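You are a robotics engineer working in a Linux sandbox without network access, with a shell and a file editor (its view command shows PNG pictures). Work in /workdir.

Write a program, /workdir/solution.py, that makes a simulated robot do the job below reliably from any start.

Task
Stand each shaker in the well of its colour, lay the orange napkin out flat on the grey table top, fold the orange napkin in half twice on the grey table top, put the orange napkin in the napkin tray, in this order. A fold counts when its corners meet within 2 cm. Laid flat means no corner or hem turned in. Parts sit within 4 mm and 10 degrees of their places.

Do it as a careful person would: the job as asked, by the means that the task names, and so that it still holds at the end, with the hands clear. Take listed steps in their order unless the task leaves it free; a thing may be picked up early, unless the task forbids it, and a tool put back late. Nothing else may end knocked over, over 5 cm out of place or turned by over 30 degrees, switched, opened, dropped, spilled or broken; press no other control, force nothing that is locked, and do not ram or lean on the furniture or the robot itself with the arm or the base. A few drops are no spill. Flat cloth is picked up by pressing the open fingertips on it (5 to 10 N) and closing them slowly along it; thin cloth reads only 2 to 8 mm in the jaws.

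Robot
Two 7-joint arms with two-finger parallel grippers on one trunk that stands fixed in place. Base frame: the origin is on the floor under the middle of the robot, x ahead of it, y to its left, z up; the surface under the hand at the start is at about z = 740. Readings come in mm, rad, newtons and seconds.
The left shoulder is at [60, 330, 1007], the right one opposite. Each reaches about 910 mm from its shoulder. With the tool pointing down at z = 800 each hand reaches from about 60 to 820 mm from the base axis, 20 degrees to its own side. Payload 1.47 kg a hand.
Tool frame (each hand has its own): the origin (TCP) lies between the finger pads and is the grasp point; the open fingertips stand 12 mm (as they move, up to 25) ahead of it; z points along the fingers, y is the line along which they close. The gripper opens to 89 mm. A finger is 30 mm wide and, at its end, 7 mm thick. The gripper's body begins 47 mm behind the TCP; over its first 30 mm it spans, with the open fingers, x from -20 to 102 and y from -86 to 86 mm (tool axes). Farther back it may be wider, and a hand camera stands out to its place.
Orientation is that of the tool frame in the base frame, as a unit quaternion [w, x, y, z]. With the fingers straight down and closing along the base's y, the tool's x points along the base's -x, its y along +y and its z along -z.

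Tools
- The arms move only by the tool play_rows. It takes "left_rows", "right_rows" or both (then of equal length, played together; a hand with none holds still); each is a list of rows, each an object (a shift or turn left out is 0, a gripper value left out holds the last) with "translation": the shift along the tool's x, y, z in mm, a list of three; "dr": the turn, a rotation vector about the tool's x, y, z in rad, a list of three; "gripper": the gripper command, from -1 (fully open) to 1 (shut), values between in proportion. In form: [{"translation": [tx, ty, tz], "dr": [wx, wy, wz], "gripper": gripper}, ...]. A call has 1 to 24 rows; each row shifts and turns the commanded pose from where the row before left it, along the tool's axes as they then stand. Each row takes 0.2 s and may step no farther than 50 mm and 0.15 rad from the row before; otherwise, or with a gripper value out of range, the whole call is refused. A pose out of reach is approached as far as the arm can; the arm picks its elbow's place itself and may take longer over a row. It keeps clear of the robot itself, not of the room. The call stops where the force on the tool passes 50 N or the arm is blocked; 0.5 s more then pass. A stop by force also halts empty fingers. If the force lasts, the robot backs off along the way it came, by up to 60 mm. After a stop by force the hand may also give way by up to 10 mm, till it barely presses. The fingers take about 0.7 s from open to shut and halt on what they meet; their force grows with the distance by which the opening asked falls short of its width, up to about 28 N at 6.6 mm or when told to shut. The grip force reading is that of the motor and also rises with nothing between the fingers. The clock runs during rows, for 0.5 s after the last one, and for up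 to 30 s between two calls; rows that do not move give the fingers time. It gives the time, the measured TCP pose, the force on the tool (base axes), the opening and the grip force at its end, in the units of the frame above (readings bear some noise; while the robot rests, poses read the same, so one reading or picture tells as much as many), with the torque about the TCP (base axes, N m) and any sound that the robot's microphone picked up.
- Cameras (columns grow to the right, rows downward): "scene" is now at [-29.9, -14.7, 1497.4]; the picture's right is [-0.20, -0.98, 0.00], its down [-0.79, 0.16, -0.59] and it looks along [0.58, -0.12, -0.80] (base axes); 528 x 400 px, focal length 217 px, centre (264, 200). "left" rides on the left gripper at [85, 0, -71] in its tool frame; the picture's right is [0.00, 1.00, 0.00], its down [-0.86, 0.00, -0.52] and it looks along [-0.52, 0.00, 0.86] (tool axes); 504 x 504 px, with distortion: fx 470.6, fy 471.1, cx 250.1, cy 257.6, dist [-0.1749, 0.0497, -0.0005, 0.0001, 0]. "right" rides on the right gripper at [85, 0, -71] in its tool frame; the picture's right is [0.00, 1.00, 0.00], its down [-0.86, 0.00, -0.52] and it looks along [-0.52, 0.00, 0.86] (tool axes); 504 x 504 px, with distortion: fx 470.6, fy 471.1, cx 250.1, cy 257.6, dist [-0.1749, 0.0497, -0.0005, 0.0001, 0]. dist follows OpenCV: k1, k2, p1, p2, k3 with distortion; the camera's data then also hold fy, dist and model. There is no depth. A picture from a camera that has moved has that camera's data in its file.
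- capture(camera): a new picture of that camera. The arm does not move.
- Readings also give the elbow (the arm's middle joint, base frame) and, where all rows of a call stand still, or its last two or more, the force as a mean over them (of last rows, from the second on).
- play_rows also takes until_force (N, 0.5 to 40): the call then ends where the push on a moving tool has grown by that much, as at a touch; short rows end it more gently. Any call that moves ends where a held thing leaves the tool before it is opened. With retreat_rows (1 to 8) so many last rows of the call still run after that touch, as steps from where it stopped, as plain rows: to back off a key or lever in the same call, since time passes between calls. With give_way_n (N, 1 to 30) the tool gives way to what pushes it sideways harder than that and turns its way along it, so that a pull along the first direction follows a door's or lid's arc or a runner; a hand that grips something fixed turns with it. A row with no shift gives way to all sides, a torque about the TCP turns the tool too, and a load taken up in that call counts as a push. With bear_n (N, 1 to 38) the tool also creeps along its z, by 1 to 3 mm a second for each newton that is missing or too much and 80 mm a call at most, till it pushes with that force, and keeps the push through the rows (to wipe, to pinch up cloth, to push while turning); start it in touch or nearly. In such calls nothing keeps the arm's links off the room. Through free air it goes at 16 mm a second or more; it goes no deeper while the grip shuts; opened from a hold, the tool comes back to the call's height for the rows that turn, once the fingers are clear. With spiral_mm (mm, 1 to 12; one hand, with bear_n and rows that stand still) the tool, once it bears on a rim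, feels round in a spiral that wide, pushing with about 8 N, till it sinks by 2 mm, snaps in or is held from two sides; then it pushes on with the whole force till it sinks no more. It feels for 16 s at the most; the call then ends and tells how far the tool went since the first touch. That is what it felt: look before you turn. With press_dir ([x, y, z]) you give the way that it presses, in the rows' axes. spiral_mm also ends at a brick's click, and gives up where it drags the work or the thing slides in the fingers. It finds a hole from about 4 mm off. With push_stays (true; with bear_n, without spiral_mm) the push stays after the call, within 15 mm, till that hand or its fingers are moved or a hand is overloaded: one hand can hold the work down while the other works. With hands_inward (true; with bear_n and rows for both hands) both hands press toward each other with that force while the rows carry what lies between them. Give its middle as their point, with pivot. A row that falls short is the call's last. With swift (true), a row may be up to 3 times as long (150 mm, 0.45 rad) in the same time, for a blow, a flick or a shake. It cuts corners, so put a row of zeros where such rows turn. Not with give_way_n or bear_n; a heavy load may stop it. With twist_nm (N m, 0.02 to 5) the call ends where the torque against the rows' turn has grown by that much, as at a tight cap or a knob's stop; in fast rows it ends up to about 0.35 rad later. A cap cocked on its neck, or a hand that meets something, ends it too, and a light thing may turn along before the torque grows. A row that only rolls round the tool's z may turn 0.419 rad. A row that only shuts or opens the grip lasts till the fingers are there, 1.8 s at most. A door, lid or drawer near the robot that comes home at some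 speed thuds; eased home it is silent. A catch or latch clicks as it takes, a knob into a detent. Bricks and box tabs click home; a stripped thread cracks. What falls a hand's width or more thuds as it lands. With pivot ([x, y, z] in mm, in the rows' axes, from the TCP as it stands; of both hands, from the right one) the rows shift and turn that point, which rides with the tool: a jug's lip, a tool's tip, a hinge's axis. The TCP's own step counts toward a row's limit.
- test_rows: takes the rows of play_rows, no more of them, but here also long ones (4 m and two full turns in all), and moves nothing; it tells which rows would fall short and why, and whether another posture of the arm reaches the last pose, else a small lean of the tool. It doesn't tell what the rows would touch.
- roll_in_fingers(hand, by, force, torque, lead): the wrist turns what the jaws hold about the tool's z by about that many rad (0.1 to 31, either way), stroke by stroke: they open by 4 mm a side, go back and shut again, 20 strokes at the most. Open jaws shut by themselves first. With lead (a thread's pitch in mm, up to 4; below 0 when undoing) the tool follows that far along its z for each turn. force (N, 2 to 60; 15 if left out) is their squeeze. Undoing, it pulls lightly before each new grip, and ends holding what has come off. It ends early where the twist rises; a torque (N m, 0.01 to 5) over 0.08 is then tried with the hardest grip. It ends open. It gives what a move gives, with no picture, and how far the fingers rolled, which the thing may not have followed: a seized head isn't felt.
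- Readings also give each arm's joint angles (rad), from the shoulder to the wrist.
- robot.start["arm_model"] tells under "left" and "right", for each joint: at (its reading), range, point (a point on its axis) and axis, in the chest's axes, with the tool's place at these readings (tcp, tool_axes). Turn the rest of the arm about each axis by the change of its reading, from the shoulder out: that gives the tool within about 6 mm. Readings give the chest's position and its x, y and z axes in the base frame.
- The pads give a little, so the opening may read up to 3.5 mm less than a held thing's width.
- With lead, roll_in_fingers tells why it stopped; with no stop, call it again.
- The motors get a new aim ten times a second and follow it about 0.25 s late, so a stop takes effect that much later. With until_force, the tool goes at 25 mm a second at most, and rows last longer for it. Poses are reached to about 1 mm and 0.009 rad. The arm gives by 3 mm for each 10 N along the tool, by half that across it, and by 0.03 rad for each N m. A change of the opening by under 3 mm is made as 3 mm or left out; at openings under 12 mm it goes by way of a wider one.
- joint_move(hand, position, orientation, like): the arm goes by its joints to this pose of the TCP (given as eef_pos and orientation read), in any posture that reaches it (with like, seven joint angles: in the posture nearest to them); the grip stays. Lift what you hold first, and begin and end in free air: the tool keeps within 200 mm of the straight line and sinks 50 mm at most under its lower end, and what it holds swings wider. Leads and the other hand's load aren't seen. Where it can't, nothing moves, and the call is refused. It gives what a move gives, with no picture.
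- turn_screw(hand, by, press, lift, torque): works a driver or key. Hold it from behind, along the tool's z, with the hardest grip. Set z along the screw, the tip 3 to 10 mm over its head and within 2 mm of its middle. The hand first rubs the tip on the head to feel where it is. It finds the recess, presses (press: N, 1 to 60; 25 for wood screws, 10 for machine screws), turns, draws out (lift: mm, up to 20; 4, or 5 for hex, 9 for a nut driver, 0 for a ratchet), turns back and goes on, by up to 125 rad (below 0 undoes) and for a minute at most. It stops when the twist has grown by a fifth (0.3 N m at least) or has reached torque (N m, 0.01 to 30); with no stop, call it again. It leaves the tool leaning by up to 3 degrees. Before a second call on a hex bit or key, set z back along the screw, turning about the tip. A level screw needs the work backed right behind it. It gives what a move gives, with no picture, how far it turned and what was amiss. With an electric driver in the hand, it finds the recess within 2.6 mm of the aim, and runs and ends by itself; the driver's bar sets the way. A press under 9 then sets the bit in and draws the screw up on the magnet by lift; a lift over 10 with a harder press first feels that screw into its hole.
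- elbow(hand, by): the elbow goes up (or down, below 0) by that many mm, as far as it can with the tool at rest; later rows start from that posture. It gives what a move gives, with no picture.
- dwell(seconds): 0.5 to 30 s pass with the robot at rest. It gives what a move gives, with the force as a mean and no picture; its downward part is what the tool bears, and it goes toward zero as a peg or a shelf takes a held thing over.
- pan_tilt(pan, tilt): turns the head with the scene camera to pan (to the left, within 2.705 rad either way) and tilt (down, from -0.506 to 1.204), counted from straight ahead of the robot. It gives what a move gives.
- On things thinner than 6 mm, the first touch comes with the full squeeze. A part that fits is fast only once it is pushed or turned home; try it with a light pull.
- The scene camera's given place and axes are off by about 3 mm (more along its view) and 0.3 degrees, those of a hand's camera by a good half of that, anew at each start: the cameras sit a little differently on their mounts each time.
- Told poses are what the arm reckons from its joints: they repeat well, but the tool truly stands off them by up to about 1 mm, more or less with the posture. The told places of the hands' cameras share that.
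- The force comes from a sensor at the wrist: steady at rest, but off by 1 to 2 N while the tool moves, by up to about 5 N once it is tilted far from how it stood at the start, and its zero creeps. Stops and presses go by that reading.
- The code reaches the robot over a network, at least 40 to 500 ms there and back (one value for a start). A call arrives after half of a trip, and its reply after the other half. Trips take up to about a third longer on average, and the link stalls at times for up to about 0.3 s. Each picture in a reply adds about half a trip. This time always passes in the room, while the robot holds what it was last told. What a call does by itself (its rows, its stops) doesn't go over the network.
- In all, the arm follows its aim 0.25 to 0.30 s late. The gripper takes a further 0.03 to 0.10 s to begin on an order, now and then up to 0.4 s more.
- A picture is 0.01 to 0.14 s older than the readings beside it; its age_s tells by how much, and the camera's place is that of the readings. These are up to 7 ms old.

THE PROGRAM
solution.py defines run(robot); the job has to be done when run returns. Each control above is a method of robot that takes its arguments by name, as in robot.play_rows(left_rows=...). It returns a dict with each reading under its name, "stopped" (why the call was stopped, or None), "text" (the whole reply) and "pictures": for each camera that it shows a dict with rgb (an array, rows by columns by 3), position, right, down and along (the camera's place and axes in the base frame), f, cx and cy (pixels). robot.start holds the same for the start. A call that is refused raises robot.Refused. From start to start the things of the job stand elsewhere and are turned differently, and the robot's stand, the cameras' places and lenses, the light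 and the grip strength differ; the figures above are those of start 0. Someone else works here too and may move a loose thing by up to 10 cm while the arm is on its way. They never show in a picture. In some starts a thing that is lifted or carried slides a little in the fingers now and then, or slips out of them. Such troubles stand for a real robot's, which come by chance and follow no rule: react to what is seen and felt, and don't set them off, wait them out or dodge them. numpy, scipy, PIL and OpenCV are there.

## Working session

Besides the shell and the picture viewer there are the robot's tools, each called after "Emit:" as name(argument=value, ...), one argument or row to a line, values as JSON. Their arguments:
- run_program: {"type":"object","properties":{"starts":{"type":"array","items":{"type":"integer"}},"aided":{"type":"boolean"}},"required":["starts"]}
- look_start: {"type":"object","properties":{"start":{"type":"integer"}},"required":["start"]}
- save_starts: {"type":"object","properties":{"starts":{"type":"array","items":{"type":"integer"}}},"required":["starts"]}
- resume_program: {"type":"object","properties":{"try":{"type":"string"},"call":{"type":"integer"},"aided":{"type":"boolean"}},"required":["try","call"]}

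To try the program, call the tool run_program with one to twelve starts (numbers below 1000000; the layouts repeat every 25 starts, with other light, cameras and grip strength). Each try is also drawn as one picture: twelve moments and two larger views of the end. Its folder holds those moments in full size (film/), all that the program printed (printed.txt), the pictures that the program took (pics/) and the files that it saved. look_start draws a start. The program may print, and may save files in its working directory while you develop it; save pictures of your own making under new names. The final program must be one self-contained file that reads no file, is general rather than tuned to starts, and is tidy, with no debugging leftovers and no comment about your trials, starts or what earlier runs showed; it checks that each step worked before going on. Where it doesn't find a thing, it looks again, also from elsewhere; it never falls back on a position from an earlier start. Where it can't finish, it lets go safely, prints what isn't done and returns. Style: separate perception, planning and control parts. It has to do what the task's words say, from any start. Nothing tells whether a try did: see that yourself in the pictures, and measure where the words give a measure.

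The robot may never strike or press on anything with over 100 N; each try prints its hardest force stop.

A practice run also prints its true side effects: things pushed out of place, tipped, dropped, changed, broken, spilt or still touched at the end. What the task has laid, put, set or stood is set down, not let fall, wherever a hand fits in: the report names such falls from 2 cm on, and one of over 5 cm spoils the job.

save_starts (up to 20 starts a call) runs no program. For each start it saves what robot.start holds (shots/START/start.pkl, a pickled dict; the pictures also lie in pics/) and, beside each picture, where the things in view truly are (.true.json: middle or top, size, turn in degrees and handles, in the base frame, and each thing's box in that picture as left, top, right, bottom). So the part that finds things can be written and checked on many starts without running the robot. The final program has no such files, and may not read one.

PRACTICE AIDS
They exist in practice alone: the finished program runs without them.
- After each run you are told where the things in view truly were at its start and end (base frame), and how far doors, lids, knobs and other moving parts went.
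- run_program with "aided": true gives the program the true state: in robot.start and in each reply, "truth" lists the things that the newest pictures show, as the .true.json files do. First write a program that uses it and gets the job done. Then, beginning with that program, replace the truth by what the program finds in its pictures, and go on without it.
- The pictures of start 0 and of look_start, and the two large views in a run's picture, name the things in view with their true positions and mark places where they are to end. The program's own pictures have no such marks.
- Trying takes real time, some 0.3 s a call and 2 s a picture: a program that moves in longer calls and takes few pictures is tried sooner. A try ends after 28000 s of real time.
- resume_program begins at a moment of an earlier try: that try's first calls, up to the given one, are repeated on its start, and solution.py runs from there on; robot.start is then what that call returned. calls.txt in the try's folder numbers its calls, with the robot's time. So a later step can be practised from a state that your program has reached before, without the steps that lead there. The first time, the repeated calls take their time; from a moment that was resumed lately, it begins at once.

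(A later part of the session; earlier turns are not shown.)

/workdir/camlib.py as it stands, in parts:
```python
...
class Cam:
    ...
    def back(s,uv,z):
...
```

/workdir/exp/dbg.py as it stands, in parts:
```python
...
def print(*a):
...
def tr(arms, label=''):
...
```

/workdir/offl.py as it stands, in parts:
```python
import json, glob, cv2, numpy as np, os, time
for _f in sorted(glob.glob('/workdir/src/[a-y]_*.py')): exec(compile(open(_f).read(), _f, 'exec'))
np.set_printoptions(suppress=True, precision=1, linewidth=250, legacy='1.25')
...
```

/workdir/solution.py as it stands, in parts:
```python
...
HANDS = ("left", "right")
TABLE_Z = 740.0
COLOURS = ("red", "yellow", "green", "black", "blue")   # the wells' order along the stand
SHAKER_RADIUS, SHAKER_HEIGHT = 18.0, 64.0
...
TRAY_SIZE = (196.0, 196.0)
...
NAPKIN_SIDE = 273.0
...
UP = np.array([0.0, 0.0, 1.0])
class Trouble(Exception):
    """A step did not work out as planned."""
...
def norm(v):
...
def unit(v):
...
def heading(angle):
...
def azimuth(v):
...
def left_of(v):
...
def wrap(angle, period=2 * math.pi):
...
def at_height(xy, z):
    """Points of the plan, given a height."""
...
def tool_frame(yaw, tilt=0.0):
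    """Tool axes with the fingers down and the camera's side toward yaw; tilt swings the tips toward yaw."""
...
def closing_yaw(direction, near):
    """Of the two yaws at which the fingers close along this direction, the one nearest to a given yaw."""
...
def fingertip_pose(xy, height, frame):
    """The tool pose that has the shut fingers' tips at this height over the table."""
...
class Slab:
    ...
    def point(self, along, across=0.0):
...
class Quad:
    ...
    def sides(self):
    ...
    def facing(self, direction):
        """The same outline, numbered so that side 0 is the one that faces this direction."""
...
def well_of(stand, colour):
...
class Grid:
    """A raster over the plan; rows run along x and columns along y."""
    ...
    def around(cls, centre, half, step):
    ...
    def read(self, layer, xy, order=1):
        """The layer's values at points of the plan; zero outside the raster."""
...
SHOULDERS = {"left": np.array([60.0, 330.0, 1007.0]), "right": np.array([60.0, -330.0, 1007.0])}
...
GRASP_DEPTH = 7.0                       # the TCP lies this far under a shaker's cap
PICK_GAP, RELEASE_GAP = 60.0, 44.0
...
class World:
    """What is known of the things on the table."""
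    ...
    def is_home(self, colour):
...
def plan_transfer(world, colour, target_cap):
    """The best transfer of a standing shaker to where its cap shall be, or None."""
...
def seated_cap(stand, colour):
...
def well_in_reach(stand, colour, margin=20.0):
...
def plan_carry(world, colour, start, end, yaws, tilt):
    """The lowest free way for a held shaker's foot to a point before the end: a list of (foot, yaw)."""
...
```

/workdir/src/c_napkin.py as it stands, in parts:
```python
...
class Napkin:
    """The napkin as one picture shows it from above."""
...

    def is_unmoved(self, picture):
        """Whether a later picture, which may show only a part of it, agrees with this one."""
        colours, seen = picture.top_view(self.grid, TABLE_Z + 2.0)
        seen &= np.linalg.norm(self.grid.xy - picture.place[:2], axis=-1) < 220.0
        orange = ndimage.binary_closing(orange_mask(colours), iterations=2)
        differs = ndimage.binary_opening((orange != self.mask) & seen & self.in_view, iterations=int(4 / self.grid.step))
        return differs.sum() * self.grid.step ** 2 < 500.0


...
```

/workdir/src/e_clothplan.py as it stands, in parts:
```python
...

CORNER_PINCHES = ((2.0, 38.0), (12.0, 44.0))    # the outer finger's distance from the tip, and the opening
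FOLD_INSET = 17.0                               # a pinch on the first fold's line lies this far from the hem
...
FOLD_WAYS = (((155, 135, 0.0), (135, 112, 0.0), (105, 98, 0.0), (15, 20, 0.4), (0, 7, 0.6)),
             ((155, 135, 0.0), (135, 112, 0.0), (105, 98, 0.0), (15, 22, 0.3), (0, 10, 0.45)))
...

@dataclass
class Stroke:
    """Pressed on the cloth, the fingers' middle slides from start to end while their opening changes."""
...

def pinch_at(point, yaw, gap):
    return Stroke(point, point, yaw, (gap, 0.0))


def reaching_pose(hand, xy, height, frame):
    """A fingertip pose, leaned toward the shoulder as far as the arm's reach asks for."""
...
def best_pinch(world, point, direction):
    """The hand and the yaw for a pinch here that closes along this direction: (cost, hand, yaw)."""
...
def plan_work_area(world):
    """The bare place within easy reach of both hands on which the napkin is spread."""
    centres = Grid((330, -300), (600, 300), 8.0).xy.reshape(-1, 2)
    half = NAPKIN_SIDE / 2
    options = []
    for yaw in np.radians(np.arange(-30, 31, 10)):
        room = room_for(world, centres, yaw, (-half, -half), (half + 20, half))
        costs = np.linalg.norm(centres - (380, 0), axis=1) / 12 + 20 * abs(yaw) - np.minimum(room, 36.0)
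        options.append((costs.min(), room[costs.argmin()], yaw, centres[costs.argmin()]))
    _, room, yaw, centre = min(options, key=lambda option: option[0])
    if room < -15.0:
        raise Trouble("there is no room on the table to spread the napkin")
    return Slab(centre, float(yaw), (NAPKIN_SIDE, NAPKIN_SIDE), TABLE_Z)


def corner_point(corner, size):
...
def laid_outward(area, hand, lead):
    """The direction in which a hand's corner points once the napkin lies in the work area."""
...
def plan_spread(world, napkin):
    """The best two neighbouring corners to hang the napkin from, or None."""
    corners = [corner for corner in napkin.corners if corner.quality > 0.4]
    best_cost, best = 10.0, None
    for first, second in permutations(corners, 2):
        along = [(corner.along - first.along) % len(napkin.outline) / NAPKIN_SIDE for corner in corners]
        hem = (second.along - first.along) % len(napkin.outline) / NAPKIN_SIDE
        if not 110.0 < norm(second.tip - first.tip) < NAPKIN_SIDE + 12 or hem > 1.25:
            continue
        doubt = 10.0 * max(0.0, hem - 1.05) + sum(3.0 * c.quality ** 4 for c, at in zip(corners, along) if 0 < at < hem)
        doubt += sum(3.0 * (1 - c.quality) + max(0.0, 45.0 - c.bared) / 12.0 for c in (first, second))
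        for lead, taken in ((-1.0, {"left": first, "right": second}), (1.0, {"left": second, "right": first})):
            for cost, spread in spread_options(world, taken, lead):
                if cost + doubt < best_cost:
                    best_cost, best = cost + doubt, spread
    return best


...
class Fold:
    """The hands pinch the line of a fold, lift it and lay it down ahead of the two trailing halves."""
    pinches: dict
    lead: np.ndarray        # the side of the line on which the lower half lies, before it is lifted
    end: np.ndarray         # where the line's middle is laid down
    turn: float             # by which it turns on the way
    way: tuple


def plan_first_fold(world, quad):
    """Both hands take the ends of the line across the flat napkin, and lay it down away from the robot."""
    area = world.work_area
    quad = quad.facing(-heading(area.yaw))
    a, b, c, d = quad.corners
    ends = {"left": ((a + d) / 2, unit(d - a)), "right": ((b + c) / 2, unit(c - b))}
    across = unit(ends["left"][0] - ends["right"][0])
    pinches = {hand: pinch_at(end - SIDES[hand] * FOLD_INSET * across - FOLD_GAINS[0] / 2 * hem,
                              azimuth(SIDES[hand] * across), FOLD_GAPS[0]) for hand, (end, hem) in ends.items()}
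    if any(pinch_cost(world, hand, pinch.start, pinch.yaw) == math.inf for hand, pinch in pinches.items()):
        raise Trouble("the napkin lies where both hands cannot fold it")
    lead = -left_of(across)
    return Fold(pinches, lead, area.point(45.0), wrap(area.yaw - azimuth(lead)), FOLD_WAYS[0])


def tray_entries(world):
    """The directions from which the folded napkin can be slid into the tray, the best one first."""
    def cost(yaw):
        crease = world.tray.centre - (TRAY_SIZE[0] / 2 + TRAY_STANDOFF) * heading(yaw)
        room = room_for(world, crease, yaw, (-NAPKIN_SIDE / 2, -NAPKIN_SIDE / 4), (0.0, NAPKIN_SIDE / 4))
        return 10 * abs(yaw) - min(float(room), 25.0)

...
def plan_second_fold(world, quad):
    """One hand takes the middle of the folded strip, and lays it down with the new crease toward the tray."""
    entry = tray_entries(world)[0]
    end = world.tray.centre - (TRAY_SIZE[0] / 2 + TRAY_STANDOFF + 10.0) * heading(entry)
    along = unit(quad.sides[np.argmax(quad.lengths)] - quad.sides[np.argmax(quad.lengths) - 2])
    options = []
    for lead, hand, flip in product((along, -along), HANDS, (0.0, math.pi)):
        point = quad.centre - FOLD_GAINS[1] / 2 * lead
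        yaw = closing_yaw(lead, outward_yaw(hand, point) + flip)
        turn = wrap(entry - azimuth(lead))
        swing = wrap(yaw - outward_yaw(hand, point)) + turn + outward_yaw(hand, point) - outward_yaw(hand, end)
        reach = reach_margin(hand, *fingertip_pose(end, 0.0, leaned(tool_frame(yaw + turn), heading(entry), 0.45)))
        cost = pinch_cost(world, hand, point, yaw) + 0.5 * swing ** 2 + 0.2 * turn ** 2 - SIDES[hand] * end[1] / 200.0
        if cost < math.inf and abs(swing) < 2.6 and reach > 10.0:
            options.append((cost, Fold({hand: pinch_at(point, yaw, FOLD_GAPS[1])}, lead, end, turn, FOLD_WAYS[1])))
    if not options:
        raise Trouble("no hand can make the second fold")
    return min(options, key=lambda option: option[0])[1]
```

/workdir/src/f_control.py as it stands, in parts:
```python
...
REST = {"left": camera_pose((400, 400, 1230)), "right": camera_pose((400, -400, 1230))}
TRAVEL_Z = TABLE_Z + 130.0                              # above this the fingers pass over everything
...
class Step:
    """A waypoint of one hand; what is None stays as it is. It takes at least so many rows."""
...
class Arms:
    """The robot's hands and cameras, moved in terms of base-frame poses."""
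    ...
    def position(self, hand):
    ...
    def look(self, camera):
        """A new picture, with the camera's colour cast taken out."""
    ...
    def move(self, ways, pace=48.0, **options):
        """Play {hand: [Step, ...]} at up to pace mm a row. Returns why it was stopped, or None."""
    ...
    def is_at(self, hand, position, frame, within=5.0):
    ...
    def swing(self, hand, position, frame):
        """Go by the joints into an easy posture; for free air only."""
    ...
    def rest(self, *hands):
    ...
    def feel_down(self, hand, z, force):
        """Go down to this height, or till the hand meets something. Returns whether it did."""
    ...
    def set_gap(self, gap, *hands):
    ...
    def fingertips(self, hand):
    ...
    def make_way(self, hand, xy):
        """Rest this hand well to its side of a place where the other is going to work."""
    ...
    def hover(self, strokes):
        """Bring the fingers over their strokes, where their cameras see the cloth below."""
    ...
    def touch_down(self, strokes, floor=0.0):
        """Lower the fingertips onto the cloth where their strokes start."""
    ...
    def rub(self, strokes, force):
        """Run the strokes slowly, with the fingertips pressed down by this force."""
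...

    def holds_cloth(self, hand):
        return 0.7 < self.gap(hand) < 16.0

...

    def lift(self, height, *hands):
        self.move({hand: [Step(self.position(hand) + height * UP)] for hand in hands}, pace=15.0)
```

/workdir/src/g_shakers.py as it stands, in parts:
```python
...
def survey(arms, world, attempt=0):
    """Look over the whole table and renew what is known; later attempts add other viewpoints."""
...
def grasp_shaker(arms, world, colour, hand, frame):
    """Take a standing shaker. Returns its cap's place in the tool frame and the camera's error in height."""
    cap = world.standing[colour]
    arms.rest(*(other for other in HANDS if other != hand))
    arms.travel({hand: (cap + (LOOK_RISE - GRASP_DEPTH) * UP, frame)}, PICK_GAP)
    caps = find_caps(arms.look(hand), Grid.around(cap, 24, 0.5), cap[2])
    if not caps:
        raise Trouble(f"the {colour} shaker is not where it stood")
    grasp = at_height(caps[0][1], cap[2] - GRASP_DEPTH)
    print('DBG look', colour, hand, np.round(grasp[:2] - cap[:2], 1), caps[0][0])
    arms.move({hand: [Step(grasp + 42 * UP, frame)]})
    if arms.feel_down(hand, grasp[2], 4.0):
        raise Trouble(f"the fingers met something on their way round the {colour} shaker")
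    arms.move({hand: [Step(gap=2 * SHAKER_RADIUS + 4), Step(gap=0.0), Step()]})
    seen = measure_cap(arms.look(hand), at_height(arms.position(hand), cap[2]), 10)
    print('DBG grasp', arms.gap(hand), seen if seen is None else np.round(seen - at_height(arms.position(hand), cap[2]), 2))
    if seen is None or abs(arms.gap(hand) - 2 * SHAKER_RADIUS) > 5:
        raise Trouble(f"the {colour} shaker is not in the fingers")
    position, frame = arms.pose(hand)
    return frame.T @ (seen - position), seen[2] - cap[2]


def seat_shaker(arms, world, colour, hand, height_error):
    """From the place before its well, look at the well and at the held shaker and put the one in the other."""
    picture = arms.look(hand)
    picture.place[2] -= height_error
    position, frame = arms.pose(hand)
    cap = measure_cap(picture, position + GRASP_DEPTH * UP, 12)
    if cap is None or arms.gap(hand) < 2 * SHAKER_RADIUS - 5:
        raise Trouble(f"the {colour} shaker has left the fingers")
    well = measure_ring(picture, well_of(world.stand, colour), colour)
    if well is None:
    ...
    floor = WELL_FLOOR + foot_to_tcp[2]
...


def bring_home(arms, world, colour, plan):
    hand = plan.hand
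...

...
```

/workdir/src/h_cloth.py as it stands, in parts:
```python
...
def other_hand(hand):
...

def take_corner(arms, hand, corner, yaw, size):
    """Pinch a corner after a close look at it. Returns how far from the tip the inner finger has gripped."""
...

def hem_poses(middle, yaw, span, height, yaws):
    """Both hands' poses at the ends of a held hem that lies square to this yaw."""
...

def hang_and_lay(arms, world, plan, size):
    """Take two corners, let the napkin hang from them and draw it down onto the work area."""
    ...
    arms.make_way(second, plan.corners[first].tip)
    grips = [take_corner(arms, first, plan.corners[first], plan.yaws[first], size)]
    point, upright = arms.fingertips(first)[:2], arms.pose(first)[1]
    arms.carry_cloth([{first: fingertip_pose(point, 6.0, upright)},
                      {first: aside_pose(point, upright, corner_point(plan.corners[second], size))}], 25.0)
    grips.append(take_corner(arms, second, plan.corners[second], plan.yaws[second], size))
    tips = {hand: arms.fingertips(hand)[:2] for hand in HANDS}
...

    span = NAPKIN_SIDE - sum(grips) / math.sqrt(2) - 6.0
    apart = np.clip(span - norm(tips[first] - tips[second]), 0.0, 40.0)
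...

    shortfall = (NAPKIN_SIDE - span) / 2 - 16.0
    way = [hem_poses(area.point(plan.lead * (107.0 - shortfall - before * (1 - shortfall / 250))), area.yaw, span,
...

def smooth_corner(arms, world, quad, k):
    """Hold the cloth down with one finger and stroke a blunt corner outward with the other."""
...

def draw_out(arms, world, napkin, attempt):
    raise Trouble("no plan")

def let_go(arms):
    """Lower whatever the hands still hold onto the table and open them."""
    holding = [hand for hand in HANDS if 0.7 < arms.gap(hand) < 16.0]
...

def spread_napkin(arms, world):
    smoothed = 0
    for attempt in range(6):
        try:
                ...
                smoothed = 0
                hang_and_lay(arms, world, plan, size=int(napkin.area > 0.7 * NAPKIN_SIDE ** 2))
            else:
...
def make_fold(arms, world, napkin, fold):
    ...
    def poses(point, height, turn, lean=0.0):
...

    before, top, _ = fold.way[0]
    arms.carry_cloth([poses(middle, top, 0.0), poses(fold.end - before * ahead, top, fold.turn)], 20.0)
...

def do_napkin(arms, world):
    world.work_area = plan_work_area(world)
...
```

View /workdir/m0.png

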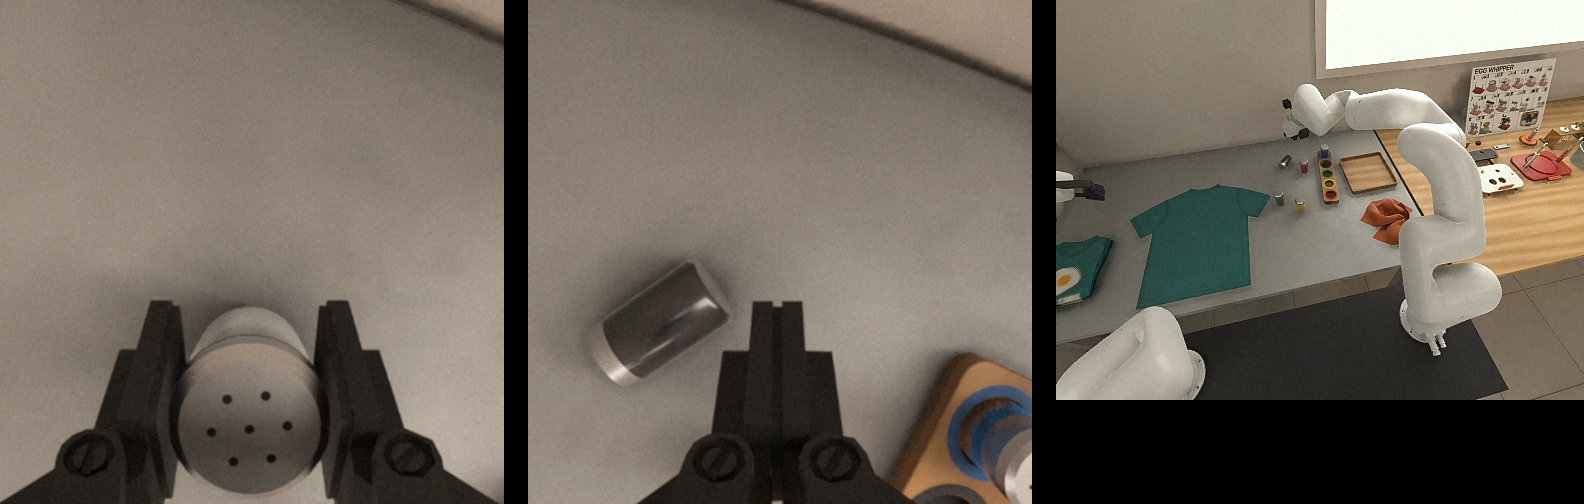

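```bash
cd /workdir && python3 - <<'EOF'
def sub(p, *pairs):
    p='/workdir/src/'+p; s=open(p).read()
    for a,b in pairs:
        assert s.count(a)==1,(p,a,s.count(a))
        s=s.replace(a,b)
    open(p,'w').write(s)
import re
s=open('/workdir/src/e_clothplan.py').read()
head=s[s.index('CORNER_PINCHES'):s.index('@dataclass\nclass Stroke')]
sub('e_clothplan.py',(head,'''CORNER_PINCHES = ((3.0, 40.0), (10.0, 48.0), (12.0, 56.0))  # the outer finger's distance from the tip, and the opening
FOLD_INSET = 17.0                   # a pinch on the first fold's line lies this far from the hem
FOLD_GAPS = (44.0, 46.0)
FOLD_GAINS = (10.0, 14.0)           # so much the upper half gains on the lower as a fold is laid down
FOLD_HANG = 122.0                   # the length by which the halves hang under the fingertips
CREASE_PINCH = (5.0, 30.0)          # the outer finger's distance beyond the crease, and the opening
TRAY_STANDOFF = 55.0                # the hand lays the last fold down this far before the tray
TRAY_WAY = ((185, 50), (125, 50), (60, 35), (5, 16), (0, 12))   # (distance before the end, fingertips' height)
SIDES = {"left": 1.0, "right": -1.0}


def laying_way(length, drag):
    """The fingertips' way, as (distance before the end, height), that lays hanging cloth down with its hem trailing.

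    The hem meets the table at a shallow angle and is dragged on, so that it cannot tuck under.
    """
    run = np.array([0.0, 0.33, 0.6, 0.79, 0.93, 1.0]) * length + np.array([0.0, 0.65, 0.85, 0.93, 1.0, 1.0]) * drag
    heights = np.array([1.0, 0.87, 0.65, 0.43, 0.2, 0.0]) * length
    return [(run[-1] + 38.0, length + 15.0), *zip(run[-1] - run, heights)]


'''),
('''def pinch_at(point, yaw, gap):
    return Stroke(point, point, yaw, (gap, 0.0))
''','''def pinch_at(point, yaw, gap, outward=(0.0, 0.0)):
    """A pinch about this point; given an outward direction, the inner finger stays and the outer comes to it."""
    return Stroke(point, point - gap / 2 * np.asarray(outward), yaw, (gap, 0.0))
'''),
("(half + 20, half))","(half + 45, half))"),
('''        doubt += sum(3.0 * (1 - c.quality) + max(0.0, 45.0 - c.bared) / 12.0 for c in (first, second))
''','''        doubt += sum(3.0 * (1 - c.quality) + max(0.0, 45.0 - c.bared) / 12.0 for c in (first, second))
        if napkin.area > 0.7 * NAPKIN_SIDE ** 2:
            doubt += napkin.waviness(first, second) / 3.0 + max(0.0, 0.98 - hem) * 20.0
'''),
("corner.quality > 0.4]\n    best_cost, best = 10.0, None","corner.quality > 0.3]\n    best_cost, best = 12.0, None"),
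("    way: tuple\n","    lean: float             # of the tools along their way, at its end\n"),
("area.point(45.0), wrap(area.yaw - azimuth(lead)), FOLD_WAYS[0])","area.point(55.0), wrap(area.yaw - azimuth(lead)), 0.6)"),
("(TRAY_SIZE[0] / 2 + TRAY_STANDOFF + 10.0)","(TRAY_SIZE[0] / 2 + TRAY_STANDOFF)"),
("lead, end, turn, FOLD_WAYS[1])","lead, end, turn, 0.45)"),
)
sub('c_napkin.py',('''    def is_unmoved(''','''    def waviness(self, first, second):
        """How far the outline between two corners strays from the straight line."""
        hem = np.roll(self.outline, -first.along, 0)[:(second.along - first.along) % len(self.outline)]
        return float(np.abs((hem - first.tip) @ left_of(unit(second.tip - first.tip))).max())

    def is_unmoved('''))
s=open('/workdir/src/f_control.py').read()
old=s[s.index('    def holds_cloth'):s.index('    def lift(')]
sub('f_control.py',(old,'''    def holds_cloth(self, hand, least=0.3):
        return least < self.gap(hand) < 16.0

    def carry_cloth(self, waypoints, pace):
        """Take the cloth through a list of {hand: (position, frame)}; the hands must arrive with it."""
        stopped = self.move({hand: [Step(*waypoint[hand]) for waypoint in waypoints] for hand in waypoints[0]}, pace)
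        for hand, pose in waypoints[-1].items():
            if not self.holds_cloth(hand):
                raise Trouble(f"the napkin has slipped from the {hand} hand")
        for hand, pose in waypoints[-1].items():
            if not self.is_at(hand, *pose, within=14.0):
                raise Trouble(f"the {hand} hand has fallen short with the napkin: {stopped}")

'''))
s=open('/workdir/src/h_cloth.py').read()
tc=s[s.index('def take_corner'):s.index('def hem_poses')]
lay=s[s.index('    shortfall = (NAPKIN_SIDE - span)'):s.index('def smooth_corner')]
mf=s[s.index('    before, top, _ = fold.way[0]'):s.index('def do_napkin')]
lg=s[s.index('def draw_out'):s.index('def spread_napkin')]
sub('h_cloth.py',(tc,'''def take_corner(arms, napkin, hand, corner, yaw):
    """Pinch a corner after a close look at it. Returns the pinch's size from CORNER_PINCHES."""
    lies_open = napkin.area > 0.7 * NAPKIN_SIDE ** 2
    for size in range(int(lies_open), len(CORNER_PINCHES)):
        gap = CORNER_PINCHES[size][1]
        arms.hover({hand: pinch_at(corner_point(corner, size), yaw, gap)})
        close = Napkin(arms.look(hand), Grid.around(corner.tip, 90, 0.7))
        seen = [c for c in close.corners if norm(c.tip - corner.tip) < 35 and c.outward @ corner.outward > 0.75]
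        corner = max(seen, key=lambda c: c.quality - norm(c.tip - corner.tip) / 100, default=corner)
        if np.linalg.norm(close.outline - corner.tip, axis=1).min() > 10.0:
            raise Trouble("the napkin's corner is not where it lay")
        pinch = pinch_at(corner_point(corner, size), closing_yaw(corner.outward, yaw), gap, corner.outward * lies_open)
        arms.touch_down({hand: pinch})
        arms.rub({hand: pinch}, 8.0)
        if arms.holds_cloth(hand, 1.3):
            return CORNER_PINCHES[size]
        arms.rub({hand: Stroke(pinch.end, pinch.start, pinch.yaw, (0.0, gap))}, 4.0)
    raise Trouble(f"the {hand} hand gets no hold on the napkin's corner")


'''),
("def hang_and_lay(arms, world, plan, size):","def hang_and_lay(arms, world, napkin, plan):"),
("grips = [take_corner(arms, first, plan.corners[first], plan.yaws[first], size)]","grips = [take_corner(arms, napkin, first, plan.corners[first], plan.yaws[first])]"),
("corner_point(plan.corners[second], size))}]","corner_point(plan.corners[second], 0))}]"),
("grips.append(take_corner(arms, second, plan.corners[second], plan.yaws[second], size))","grips.append(take_corner(arms, napkin, second, plan.corners[second], plan.yaws[second]))"),
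("span = NAPKIN_SIDE - sum(grips) / math.sqrt(2) - 6.0","span = NAPKIN_SIDE - np.sum(grips) / math.sqrt(2) - 4.0"),
(lay,'''    length = 0.5 * span + 115.0
    way = [hem_poses(area.point(plan.lead * (length - 122.0 - before)), area.yaw, span, max(height, 4.0), plan.laid_yaws)
           for before, height in laying_way(length, 65.0)]
    arms.carry_cloth(way[:1], 25.0)
    arms.carry_cloth(way[1:], 20.0)
    for hand in HANDS:
        arms.feel_down(hand, TABLE_Z + 15.0, 3.0)
    gap = max(gap for _, gap in grips) + 8.0
    arms.rub({hand: Stroke(np.zeros(2), (gap / 2 + 2.0) * laid_outward(area, hand, plan.lead), plan.laid_yaws[hand], (0.0, gap))
              for hand in HANDS}, 6.0)
    arms.lift(30.0, *HANDS)
    world.napkin = area.centre


'''),
("hang_and_lay(arms, world, plan, size=int(napkin.area > 0.7 * NAPKIN_SIDE ** 2))","hang_and_lay(arms, world, napkin, plan)"),
("            let_go(arms)\n","            let_go(arms, world)\n"),
("for attempt in range(6):","for attempt in range(5):"),
(lg,'''def trail_out(arms, world, hand):
    """Lay the napkin that hangs from one hand across the work area, so that it trails behind the hand."""
    area = world.work_area
    ahead = unit(area.point(-0.6, SIDES[hand]) - area.centre)
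    frame = tool_frame(closing_yaw(ahead, arms.yaw(hand)))
    way = [reaching_pose(hand, area.centre + (160.0 - before) * ahead, max(height, 5.0), frame)
           for before, height in laying_way(330.0, 20.0)]
    arms.move({hand: [Step(*reaching_pose(hand, arms.fingertips(hand)[:2], 330.0, arms.pose(hand)[1]))]}, pace=30.0)
    arms.move({hand: [Step(*pose) for pose in way]}, pace=24.0)
    world.napkin = area.centre


def draw_out(arms, world, napkin, attempt):
    raise Trouble("no plan")


def let_go(arms, world):
    """Lay down whatever the hands still hold, and open them."""
    empty = [hand for hand in HANDS if not arms.holds_cloth(hand)]
    holding = [hand for hand in HANDS if hand not in empty]
    if empty:
        arms.set_gap(48.0, *empty)
        arms.lift(40.0, *empty)
    if len(holding) == 1 and arms.fingertips(holding[0])[2] > TABLE_Z + 35.0:
        arms.make_way(empty[0], world.work_area.point(0.0, SIDES[empty[0]] * 150.0))
        trail_out(arms, world, holding[0])
    if holding:
        arms.move({hand: [Step(arms.position(hand) - max(arms.fingertips(hand)[2] - TABLE_Z - 10.0, 0.0) * UP)] for hand in holding}, pace=20.0)
        arms.set_gap(48.0, *holding)
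        arms.lift(40.0, *holding)


'''),
(mf,'''    way = [poses(fold.end - before * ahead, max(height, 8.0), fold.turn, fold.lean * np.interp(height, (0, 25, 55), (1, 0.67, 0)))
           for before, height in laying_way(FOLD_HANG, 50.0)]
    arms.carry_cloth([poses(middle, FOLD_HANG + 15.0, 0.0), way[0]], 20.0)
    arms.carry_cloth(way[1:], 16.0)
    leaving = [poses(fold.end + beyond * ahead, height, fold.turn, fold.lean) for beyond, height in ((28.0, 22.0), (36.0, 60.0))]
    arms.move({hand: [Step(gap=18.0), Step(rows=2), *(Step(*waypoint[hand]) for waypoint in leaving)] for hand in hands}, pace=10.0)
    world.napkin = fold.end - 50.0 * ahead


def put_in_tray(arms, world, napkin):
    """Pinch the crease that faces the tray and slide the folded napkin over the rim."""
    entry = tray_entries(world)[0]
    ahead = heading(entry)
    quad = napkin.quad.facing(ahead)
    outward = -left_of(unit(quad.sides[0]))
    beyond, gap = CREASE_PINCH
    start = quad.corners[:2].mean(0) + (beyond - gap / 2) * outward
    cost, hand, yaw = best_pinch(world, start, outward)
    pinch = {hand: pinch_at(start, yaw, gap, outward)}
    arms.make_way(other_hand(hand), start)
    arms.hover(pinch)
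    if not napkin.is_unmoved(arms.look(hand)):
        raise Trouble("the napkin has been moved")
    arms.touch_down(pinch)
    arms.rub(pinch, 8.0)
    frame = tool_frame(closing_yaw(ahead, yaw))
    end = world.tray.centre + 55.0 * ahead
    way = [{hand: fingertip_pose(pinch[hand].end, 10.0, tool_frame(yaw))}]
    way += [{hand: reaching_pose(hand, end - before * ahead, height, frame)} for before, height in TRAY_WAY]
    arms.carry_cloth(way, 16.0)
    arms.move({hand: [Step(gap=20.0), Step(gap=36.0), Step(rows=2)]})
    arms.lift(60.0, hand)
    world.napkin = world.tray.centre


'''),
)
s=open('/workdir/src/g_shakers.py').read()
s=re.sub(r"^ *print\('DBG.*\n","",s,flags=re.M)
s=s[:s.index('def bring_home')]+'''def holds_shaker(arms, hand):
    return abs(arms.gap(hand) - 2 * SHAKER_RADIUS) < 5.0


def set_down(arms, hand, z):
    """Lower the held shaker till it stands, at about this height of the TCP, and leave it."""
    arms.move({hand: [Step(at_height(arms.position(hand), min(arms.position(hand)[2], z + 22.0)))]}, pace=25.0)
    arms.feel_down(hand, z - 8.0, 4.0)
    arms.set_gap(RELEASE_GAP, hand)
    arms.lift(45.0, hand)


def bring_home(arms, world, colour, plan):
    """Carry a standing shaker to its well; if it cannot be seated, it is put back."""
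    hand = plan.hand
    height_error = grasp_shaker(arms, world, colour, hand, tool_frame(plan.pick_yaw, plan.tilt))
    start = arms.position(hand)
    way = [Step(foot + (SHAKER_HEIGHT - GRASP_DEPTH) * UP, tool_frame(yaw, plan.tilt)) for foot, yaw in
           plan_carry(world, colour, start, well_of(world.stand, colour), (plan.pick_yaw, plan.place_yaw), plan.tilt)]
    try:
        arms.move({hand: way + [Step()]}, pace=30.0)
        seat_shaker(arms, world, colour, hand, height_error)
    except Trouble:
        if holds_shaker(arms, hand):
            level = at_height(arms.position(hand), way[-1].position[2])
            arms.move({hand: [Step(level)] + way[::-1]}, pace=30.0)
            set_down(arms, hand, start[2])
        raise


def seat_standing_shakers(arms, world):
    """Seat every shaker that stands within reach, those of the far wells first."""
    while True:
        todo = [c for c in world.standing if not world.is_home(c) and well_in_reach(world.stand, c)]
        todo.sort(key=lambda c: -min(norm(well_of(world.stand, c) - shoulder[:2]) for shoulder in SHOULDERS.values()))
        plans = ((colour, plan_transfer(world, colour, seated_cap(world.stand, colour))) for colour in todo)
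        colour, plan = next(((colour, plan) for colour, plan in plans if plan), (None, None))
        if plan is None:
            return
        bring_home(arms, world, colour, plan)


def stand_shakers(arms, world):
    for attempt in range(4):
        try:
            survey(arms, world, attempt // 2)
            if all(map(world.is_home, COLOURS)):
                return
            seat_standing_shakers(arms, world)
        except Trouble as trouble:
            print(f"Trying again: {trouble}")
            low = [hand for hand in HANDS if arms.position(hand)[2] < TRAVEL_Z]
            if low:
                arms.set_gap(PICK_GAP, *low)
                arms.lift(50.0, *low)
    print("not all shakers are home")
'''
s=s.replace('''    position, frame = arms.pose(hand)
    return frame.T @ (seen - position), seen[2] - cap[2]
''','''    return seen[2] - cap[2]
''').replace("Returns its cap's place in the tool frame and the camera's error in height.","Returns the camera's error in height.")
s=s.replace("if seen is None or abs(arms.gap(hand) - 2 * SHAKER_RADIUS) > 5:","if seen is None or not holds_shaker(arms, hand):").replace("if cap is None or arms.gap(hand) < 2 * SHAKER_RADIUS - 5:","if cap is None or not holds_shaker(arms, hand):")
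open('/workdir/src/g_shakers.py','w').write(s)
EOF
cat > exp/r1.py <<'EOF'
def run(robot):
    arms, world = Arms(robot), World()
    import os
    print(os.getcwd(), os.listdir('.'))
    try:
        if arms.readings['t'] < 1:
            for hand in HANDS:
                arms.swing(hand, *REST[hand])
            stand_shakers(arms, world)
        else:
            survey(arms, world)
        do_napkin(arms, world)
    except Exception as t:
        print('TROUBLE', traceback.format_exc()[-500:])
        arms.look('scene')
        return
    arms.rest()
    print('done')
EOF
cat >> exp/dbg.py <<'EOF'
SPY = True
_cc1 = Arms.carry_cloth
def _cc2(self, waypoints, pace):
    _cc1(self, waypoints, pace)
    if SPY and len(waypoints[0]) == 1 and inspect.stack()[1].function in ('make_fold', 'put_in_tray'):
        self.look(list(waypoints[0])[0]); tr(self, 'carried')
Arms.carry_cloth = _cc2
_rub1 = Arms.rub
def _rub2(self, strokes, force):
    _rub1(self, strokes, force)
    if SPY and inspect.stack()[1].function in ('make_fold', 'put_in_tray'):
        self.look(list(strokes)[0]); tr(self, 'rubbed')
Arms.rub = _rub2
EOF
cat > lg.sh <<'EOF'
#!/bin/bash
# compact log view: lg.sh run [from-pattern]
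sed -n "/${2:-plan_work_area}/,\$p" /workdir/runs/$1/log.txt | sed 's/array//g; s/, */,/g; s/  */ /g; s/(\[ */[/g; s/\])/]/g' | grep -v -E '= plan_(spread|first|second)|without_camera|c\.png|> take_corner' | awk '{k=$2 $3 $4 $5} !(/TRUTH/ && k==last){print} /TRUTH/{last=k}' | sed -E 's/ mid \[.*//' | cut -c1-220
EOF
chmod +x lg.sh; ./build.sh exp/dbg.py exp/r1.py && python3 t3.py | grep -c left; python3 -m pyflakes solution.py | head
```

```text
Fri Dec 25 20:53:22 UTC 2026
9
python3.13: No module named pyflakes
```

Emit:
run_program(
  starts=[1,3,5,6],
  aided=true,
)

```text
start 1: the program ran to its end; ended at 473 s after 259 calls; force stops 0; side effects: none; picture: runs/025_start1/film.png
truly, at the start (base frame, mm): cruet stand middle [817.0, -14.0, 751.0], turned 105.0 degrees; paprika shaker middle [675.0, -194.0, 772.0], turned -58.0 degrees; garlic shaker middle [471.0, -95.0, 772.0], turned 173.0 degrees; parsley shaker middle [412.0, 44.0, 772.0], turned -62.0 degrees; pepper shaker middle [517.0, -167.0, 772.0], turned -38.0 degrees; sea salt shaker middle [566.0, -36.0, 772.0], turned -143.0 degrees; orange napkin middle [370.0, -376.0, 753.0], its own corners [[298.0, -302.0, 741.0], [289.0, -447.0, 743.0], [497.0, -477.0, 749.0], [439.0, -286.0, 741.0]], 47% lying open; grey table top top [580.0, 175.0, 740.0], turned 90.0 degrees; napkin tray top [598.0, -348.0, 745.0], turned -93.0 degrees; napkin tray middle [598.0, -348.0, 752.0], turned -93.0 degrees; teal t-shirt middle [491.0, 310.0, 742.0], its own corners (two of the hem, then the upper outer ends) [[259.0, 144.0, 742.0], [259.0, 477.0, 742.0], [606.0, 563.0, 743.0], [606.0, 58.0, 743.0]], the middle of its top edge [694.0, 310.0, 742.0], 100% lying open
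truly, at the end (base frame, mm): cruet stand middle [817.0, -14.0, 751.0], turned 105.0 degrees; paprika shaker middle [770.0, -120.0, 758.0], turned -128.0 degrees; garlic shaker middle [831.0, -67.0, 780.0], turned 162.0 degrees; parsley shaker middle [817.0, -14.0, 780.0], turned -86.0 degrees; pepper shaker middle [802.0, 40.0, 780.0], turned -50.0 degrees; sea salt shaker middle [787.0, 94.0, 780.0], turned -162.0 degrees; orange napkin middle [590.0, -344.0, 749.0], its own corners [[510.0, -380.0, 755.0], [520.0, -363.0, 757.0], [523.0, -412.0, 746.0], [516.0, -406.0, 746.0]], 28% lying open; grey table top top [580.0, 175.0, 740.0], turned 90.0 degrees; napkin tray top [598.0, -348.0, 745.0], turned -93.0 degrees; teal t-shirt middle [491.0, 310.0, 742.0], its own corners (two of the hem, then the upper outer ends) [[259.0, 144.0, 742.0], [259.0, 477.0, 742.0], [606.0, 563.0, 743.0], [606.0, 58.0, 743.0]], the middle of its top edge [694.0, 310.0, 742.0], 100% lying open; napkin tray middle [598.0, -348.0, 752.0], turned -93.0 degrees

start 3: the program ran to its end; ended at 385 s after 201 calls; force stops 0; side effects: none; picture: runs/025_start3/film.png
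truly, at the start (base frame, mm): cruet stand middle [685.0, -105.0, 751.0], turned -90.0 degrees; paprika shaker middle [570.0, -19.0, 772.0], turned -158.0 degrees; garlic shaker middle [865.0, -95.0, 772.0], turned -122.0 degrees; parsley shaker middle [605.0, -84.0, 772.0], turned -32.0 degrees; pepper shaker middle [469.0, -112.0, 772.0], turned 122.0 degrees; sea salt shaker middle [503.0, -191.0, 772.0], turned -37.0 degrees; orange napkin middle [359.0, -329.0, 754.0], its own corners [[270.0, -247.0, 741.0], [290.0, -402.0, 743.0], [429.0, -437.0, 741.0], [431.0, -249.0, 741.0]], 40% lying open; grey table top top [580.0, 175.0, 740.0], turned 90.0 degrees; napkin tray top [605.0, -369.0, 745.0], turned -93.0 degrees; napkin tray middle [605.0, -369.0, 752.0], turned -93.0 degrees; teal t-shirt middle [491.0, 310.0, 742.0], its own corners (two of the hem, then the upper outer ends) [[259.0, 144.0, 742.0], [259.0, 477.0, 742.0], [606.0, 563.0, 743.0], [606.0, 58.0, 743.0]], the middle of its top edge [694.0, 310.0, 742.0], 100% lying open
truly, at the end (base frame, mm): cruet stand middle [682.0, -98.0, 751.0], turned -90.0 degrees; pepper shaker middle [682.0, -154.0, 780.0], turned 160.0 degrees; sea salt shaker middle [683.0, -210.0, 780.0], turned 6.0 degrees; orange napkin middle [419.0, -352.0, 750.0], its own corners [[373.0, -279.0, 741.0], [358.0, -303.0, 751.0], [337.0, -298.0, 745.0], [345.0, -309.0, 745.0]], 25% lying open; napkin tray top [605.0, -369.0, 745.0], turned -93.0 degrees; napkin tray middle [605.0, -369.0, 752.0], turned -93.0 degrees; spacer sleeve middle [425.0, -715.0, 753.0], turned -90.0 degrees; spacer sleeve middle [475.0, -715.0, 753.0], turned -90.0 degrees; thumb nut middle [535.0, -715.0, 748.0], turned 90.0 degrees; gear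 deck middle [480.0, -855.0, 766.0], turned -90.0 degrees; thumb nut middle [595.0, -715.0, 748.0], turned 90.0 degrees

start 5: the program ran to its end; ended at 411 s after 215 calls; force stops 0; side effects: none; picture: runs/025_start5/film.png
truly, at the start (base frame, mm): cruet stand middle [729.0, -102.0, 751.0], turned -72.0 degrees; paprika shaker middle [466.0, 26.0, 772.0], turned 47.0 degrees; garlic shaker middle [541.0, -43.0, 772.0], turned -102.0 degrees; parsley shaker middle [533.0, 45.0, 772.0], turned -88.0 degrees; pepper shaker middle [444.0, -219.0, 772.0], turned 9.0 degrees; sea salt shaker middle [607.0, -13.0, 772.0], turned -79.0 degrees; orange napkin middle [377.0, -344.0, 755.0], its own corners [[311.0, -257.0, 741.0], [293.0, -422.0, 743.0], [419.0, -439.0, 745.0], [465.0, -257.0, 743.0]], 40% lying open; grey table top top [580.0, 175.0, 740.0], turned 90.0 degrees; napkin tray top [590.0, -370.0, 745.0], turned -90.0 degrees; napkin tray middle [590.0, -370.0, 752.0], turned -90.0 degrees; spacer sleeve middle [475.0, -715.0, 753.0], turned -90.0 degrees; thumb nut middle [535.0, -715.0, 748.0], turned 90.0 degrees; spacer sleeve middle [425.0, -715.0, 753.0], turned -90.0 degrees; teal t-shirt middle [491.0, 310.0, 742.0], its own corners (two of the hem, then the upper outer ends) [[259.0, 144.0, 742.0], [259.0, 477.0, 742.0], [606.0, 563.0, 743.0], [606.0, 58.0, 743.0]], the middle of its top edge [694.0, 310.0, 742.0], 100% lying open
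truly, at the end (base frame, mm): cruet stand middle [729.0, -102.0, 751.0], turned -72.0 degrees; paprika shaker middle [694.0, 5.0, 780.0], turned 46.0 degrees; garlic shaker middle [712.0, -50.0, 780.0], turned -115.0 degrees; parsley shaker middle [729.0, -103.0, 780.0], turned -109.0 degrees; pepper shaker middle [746.0, -156.0, 780.0], turned -56.0 degrees; sea salt shaker middle [764.0, -209.0, 780.0], turned -99.0 degrees; orange napkin middle [361.0, -378.0, 749.0], its own corners [[302.0, -312.0, 746.0], [340.0, -294.0, 741.0], [291.0, -467.0, 741.0], [346.0, -338.0, 741.0]], 31% lying open; grey table top top [580.0, 175.0, 740.0], turned 90.0 degrees; napkin tray top [590.0, -370.0, 745.0], turned -90.0 degrees; napkin tray middle [590.0, -370.0, 752.0], turned -90.0 degrees; spacer sleeve middle [425.0, -715.0, 753.0], turned -90.0 degrees; spacer sleeve middle [475.0, -715.0, 753.0], turned -90.0 degrees; thumb nut middle [535.0, -715.0, 748.0], turned 90.0 degrees; teal t-shirt middle [491.0, 310.0, 742.0], its own corners (two of the hem, then the upper outer ends) [[259.0, 144.0, 742.0], [259.0, 477.0, 742.0], [606.0, 563.0, 743.0], [606.0, 58.0, 743.0]], the middle of its top edge [694.0, 310.0, 742.0], 100% lying open

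start 6: the program ran to its end; ended at 493 s after 252 calls; force stops 0; side effects: none; picture: runs/025_start6/film.png
truly, at the start (base frame, mm): cruet stand middle [757.0, 0.0, 751.0], turned -81.0 degrees; paprika shaker middle [654.0, -14.0, 772.0], turned 57.0 degrees; garlic shaker middle [537.0, -115.0, 772.0], turned -55.0 degrees; parsley shaker middle [447.0, 65.0, 772.0], turned -18.0 degrees; pepper shaker middle [499.0, -54.0, 772.0], turned -5.0 degrees; sea salt shaker middle [532.0, 37.0, 772.0], turned -165.0 degrees; orange napkin middle [372.0, -375.0, 754.0], its own corners [[322.0, -294.0, 741.0], [294.0, -443.0, 743.0], [432.0, -479.0, 741.0], [455.0, -282.0, 741.0]], 43% lying open; grey table top top [580.0, 175.0, 740.0], turned 90.0 degrees; napkin tray top [590.0, -370.0, 745.0], turned -90.0 degrees; napkin tray middle [590.0, -370.0, 752.0], turned -90.0 degrees; teal t-shirt middle [491.0, 310.0, 742.0], its own corners (two of the hem, then the upper outer ends) [[259.0, 144.0, 742.0], [259.0, 477.0, 742.0], [606.0, 563.0, 743.0], [606.0, 58.0, 743.0]], the middle of its top edge [694.0, 310.0, 742.0], 100% lying open; spacer sleeve middle [475.0, -715.0, 753.0], turned -90.0 degrees; thumb nut middle [535.0, -715.0, 748.0], turned 90.0 degrees; spacer sleeve middle [425.0, -715.0, 753.0], turned -90.0 degrees; thumb nut middle [595.0, -715.0, 748.0], turned 90.0 degrees
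truly, at the end (base frame, mm): cruet stand middle [759.0, 9.0, 751.0], turned -83.0 degrees; paprika shaker middle [744.0, 120.0, 780.0], turned 28.0 degrees; garlic shaker middle [752.0, 66.0, 780.0], turned -74.0 degrees; parsley shaker middle [758.0, 9.0, 780.0], turned -12.0 degrees; pepper shaker middle [766.0, -46.0, 780.0], turned -25.0 degrees; sea salt shaker middle [772.0, -101.0, 780.0], turned -126.0 degrees; orange napkin middle [585.0, -367.0, 748.0], its own corners [[526.0, -300.0, 746.0], [521.0, -306.0, 748.0], [519.0, -303.0, 746.0], [519.0, -309.0, 746.0]], 27% lying open; grey table top top [580.0, 175.0, 740.0], turned 90.0 degrees; napkin tray top [590.0, -370.0, 745.0], turned -90.0 degrees; teal t-shirt middle [491.0, 310.0, 742.0], its own corners (two of the hem, then the upper outer ends) [[259.0, 144.0, 742.0], [259.0, 477.0, 742.0], [606.0, 563.0, 743.0], [606.0, 58.0, 743.0]], the middle of its top edge [694.0, 310.0, 742.0], 100% lying open; napkin tray middle [590.0, -370.0, 752.0], turned -90.0 degrees
```

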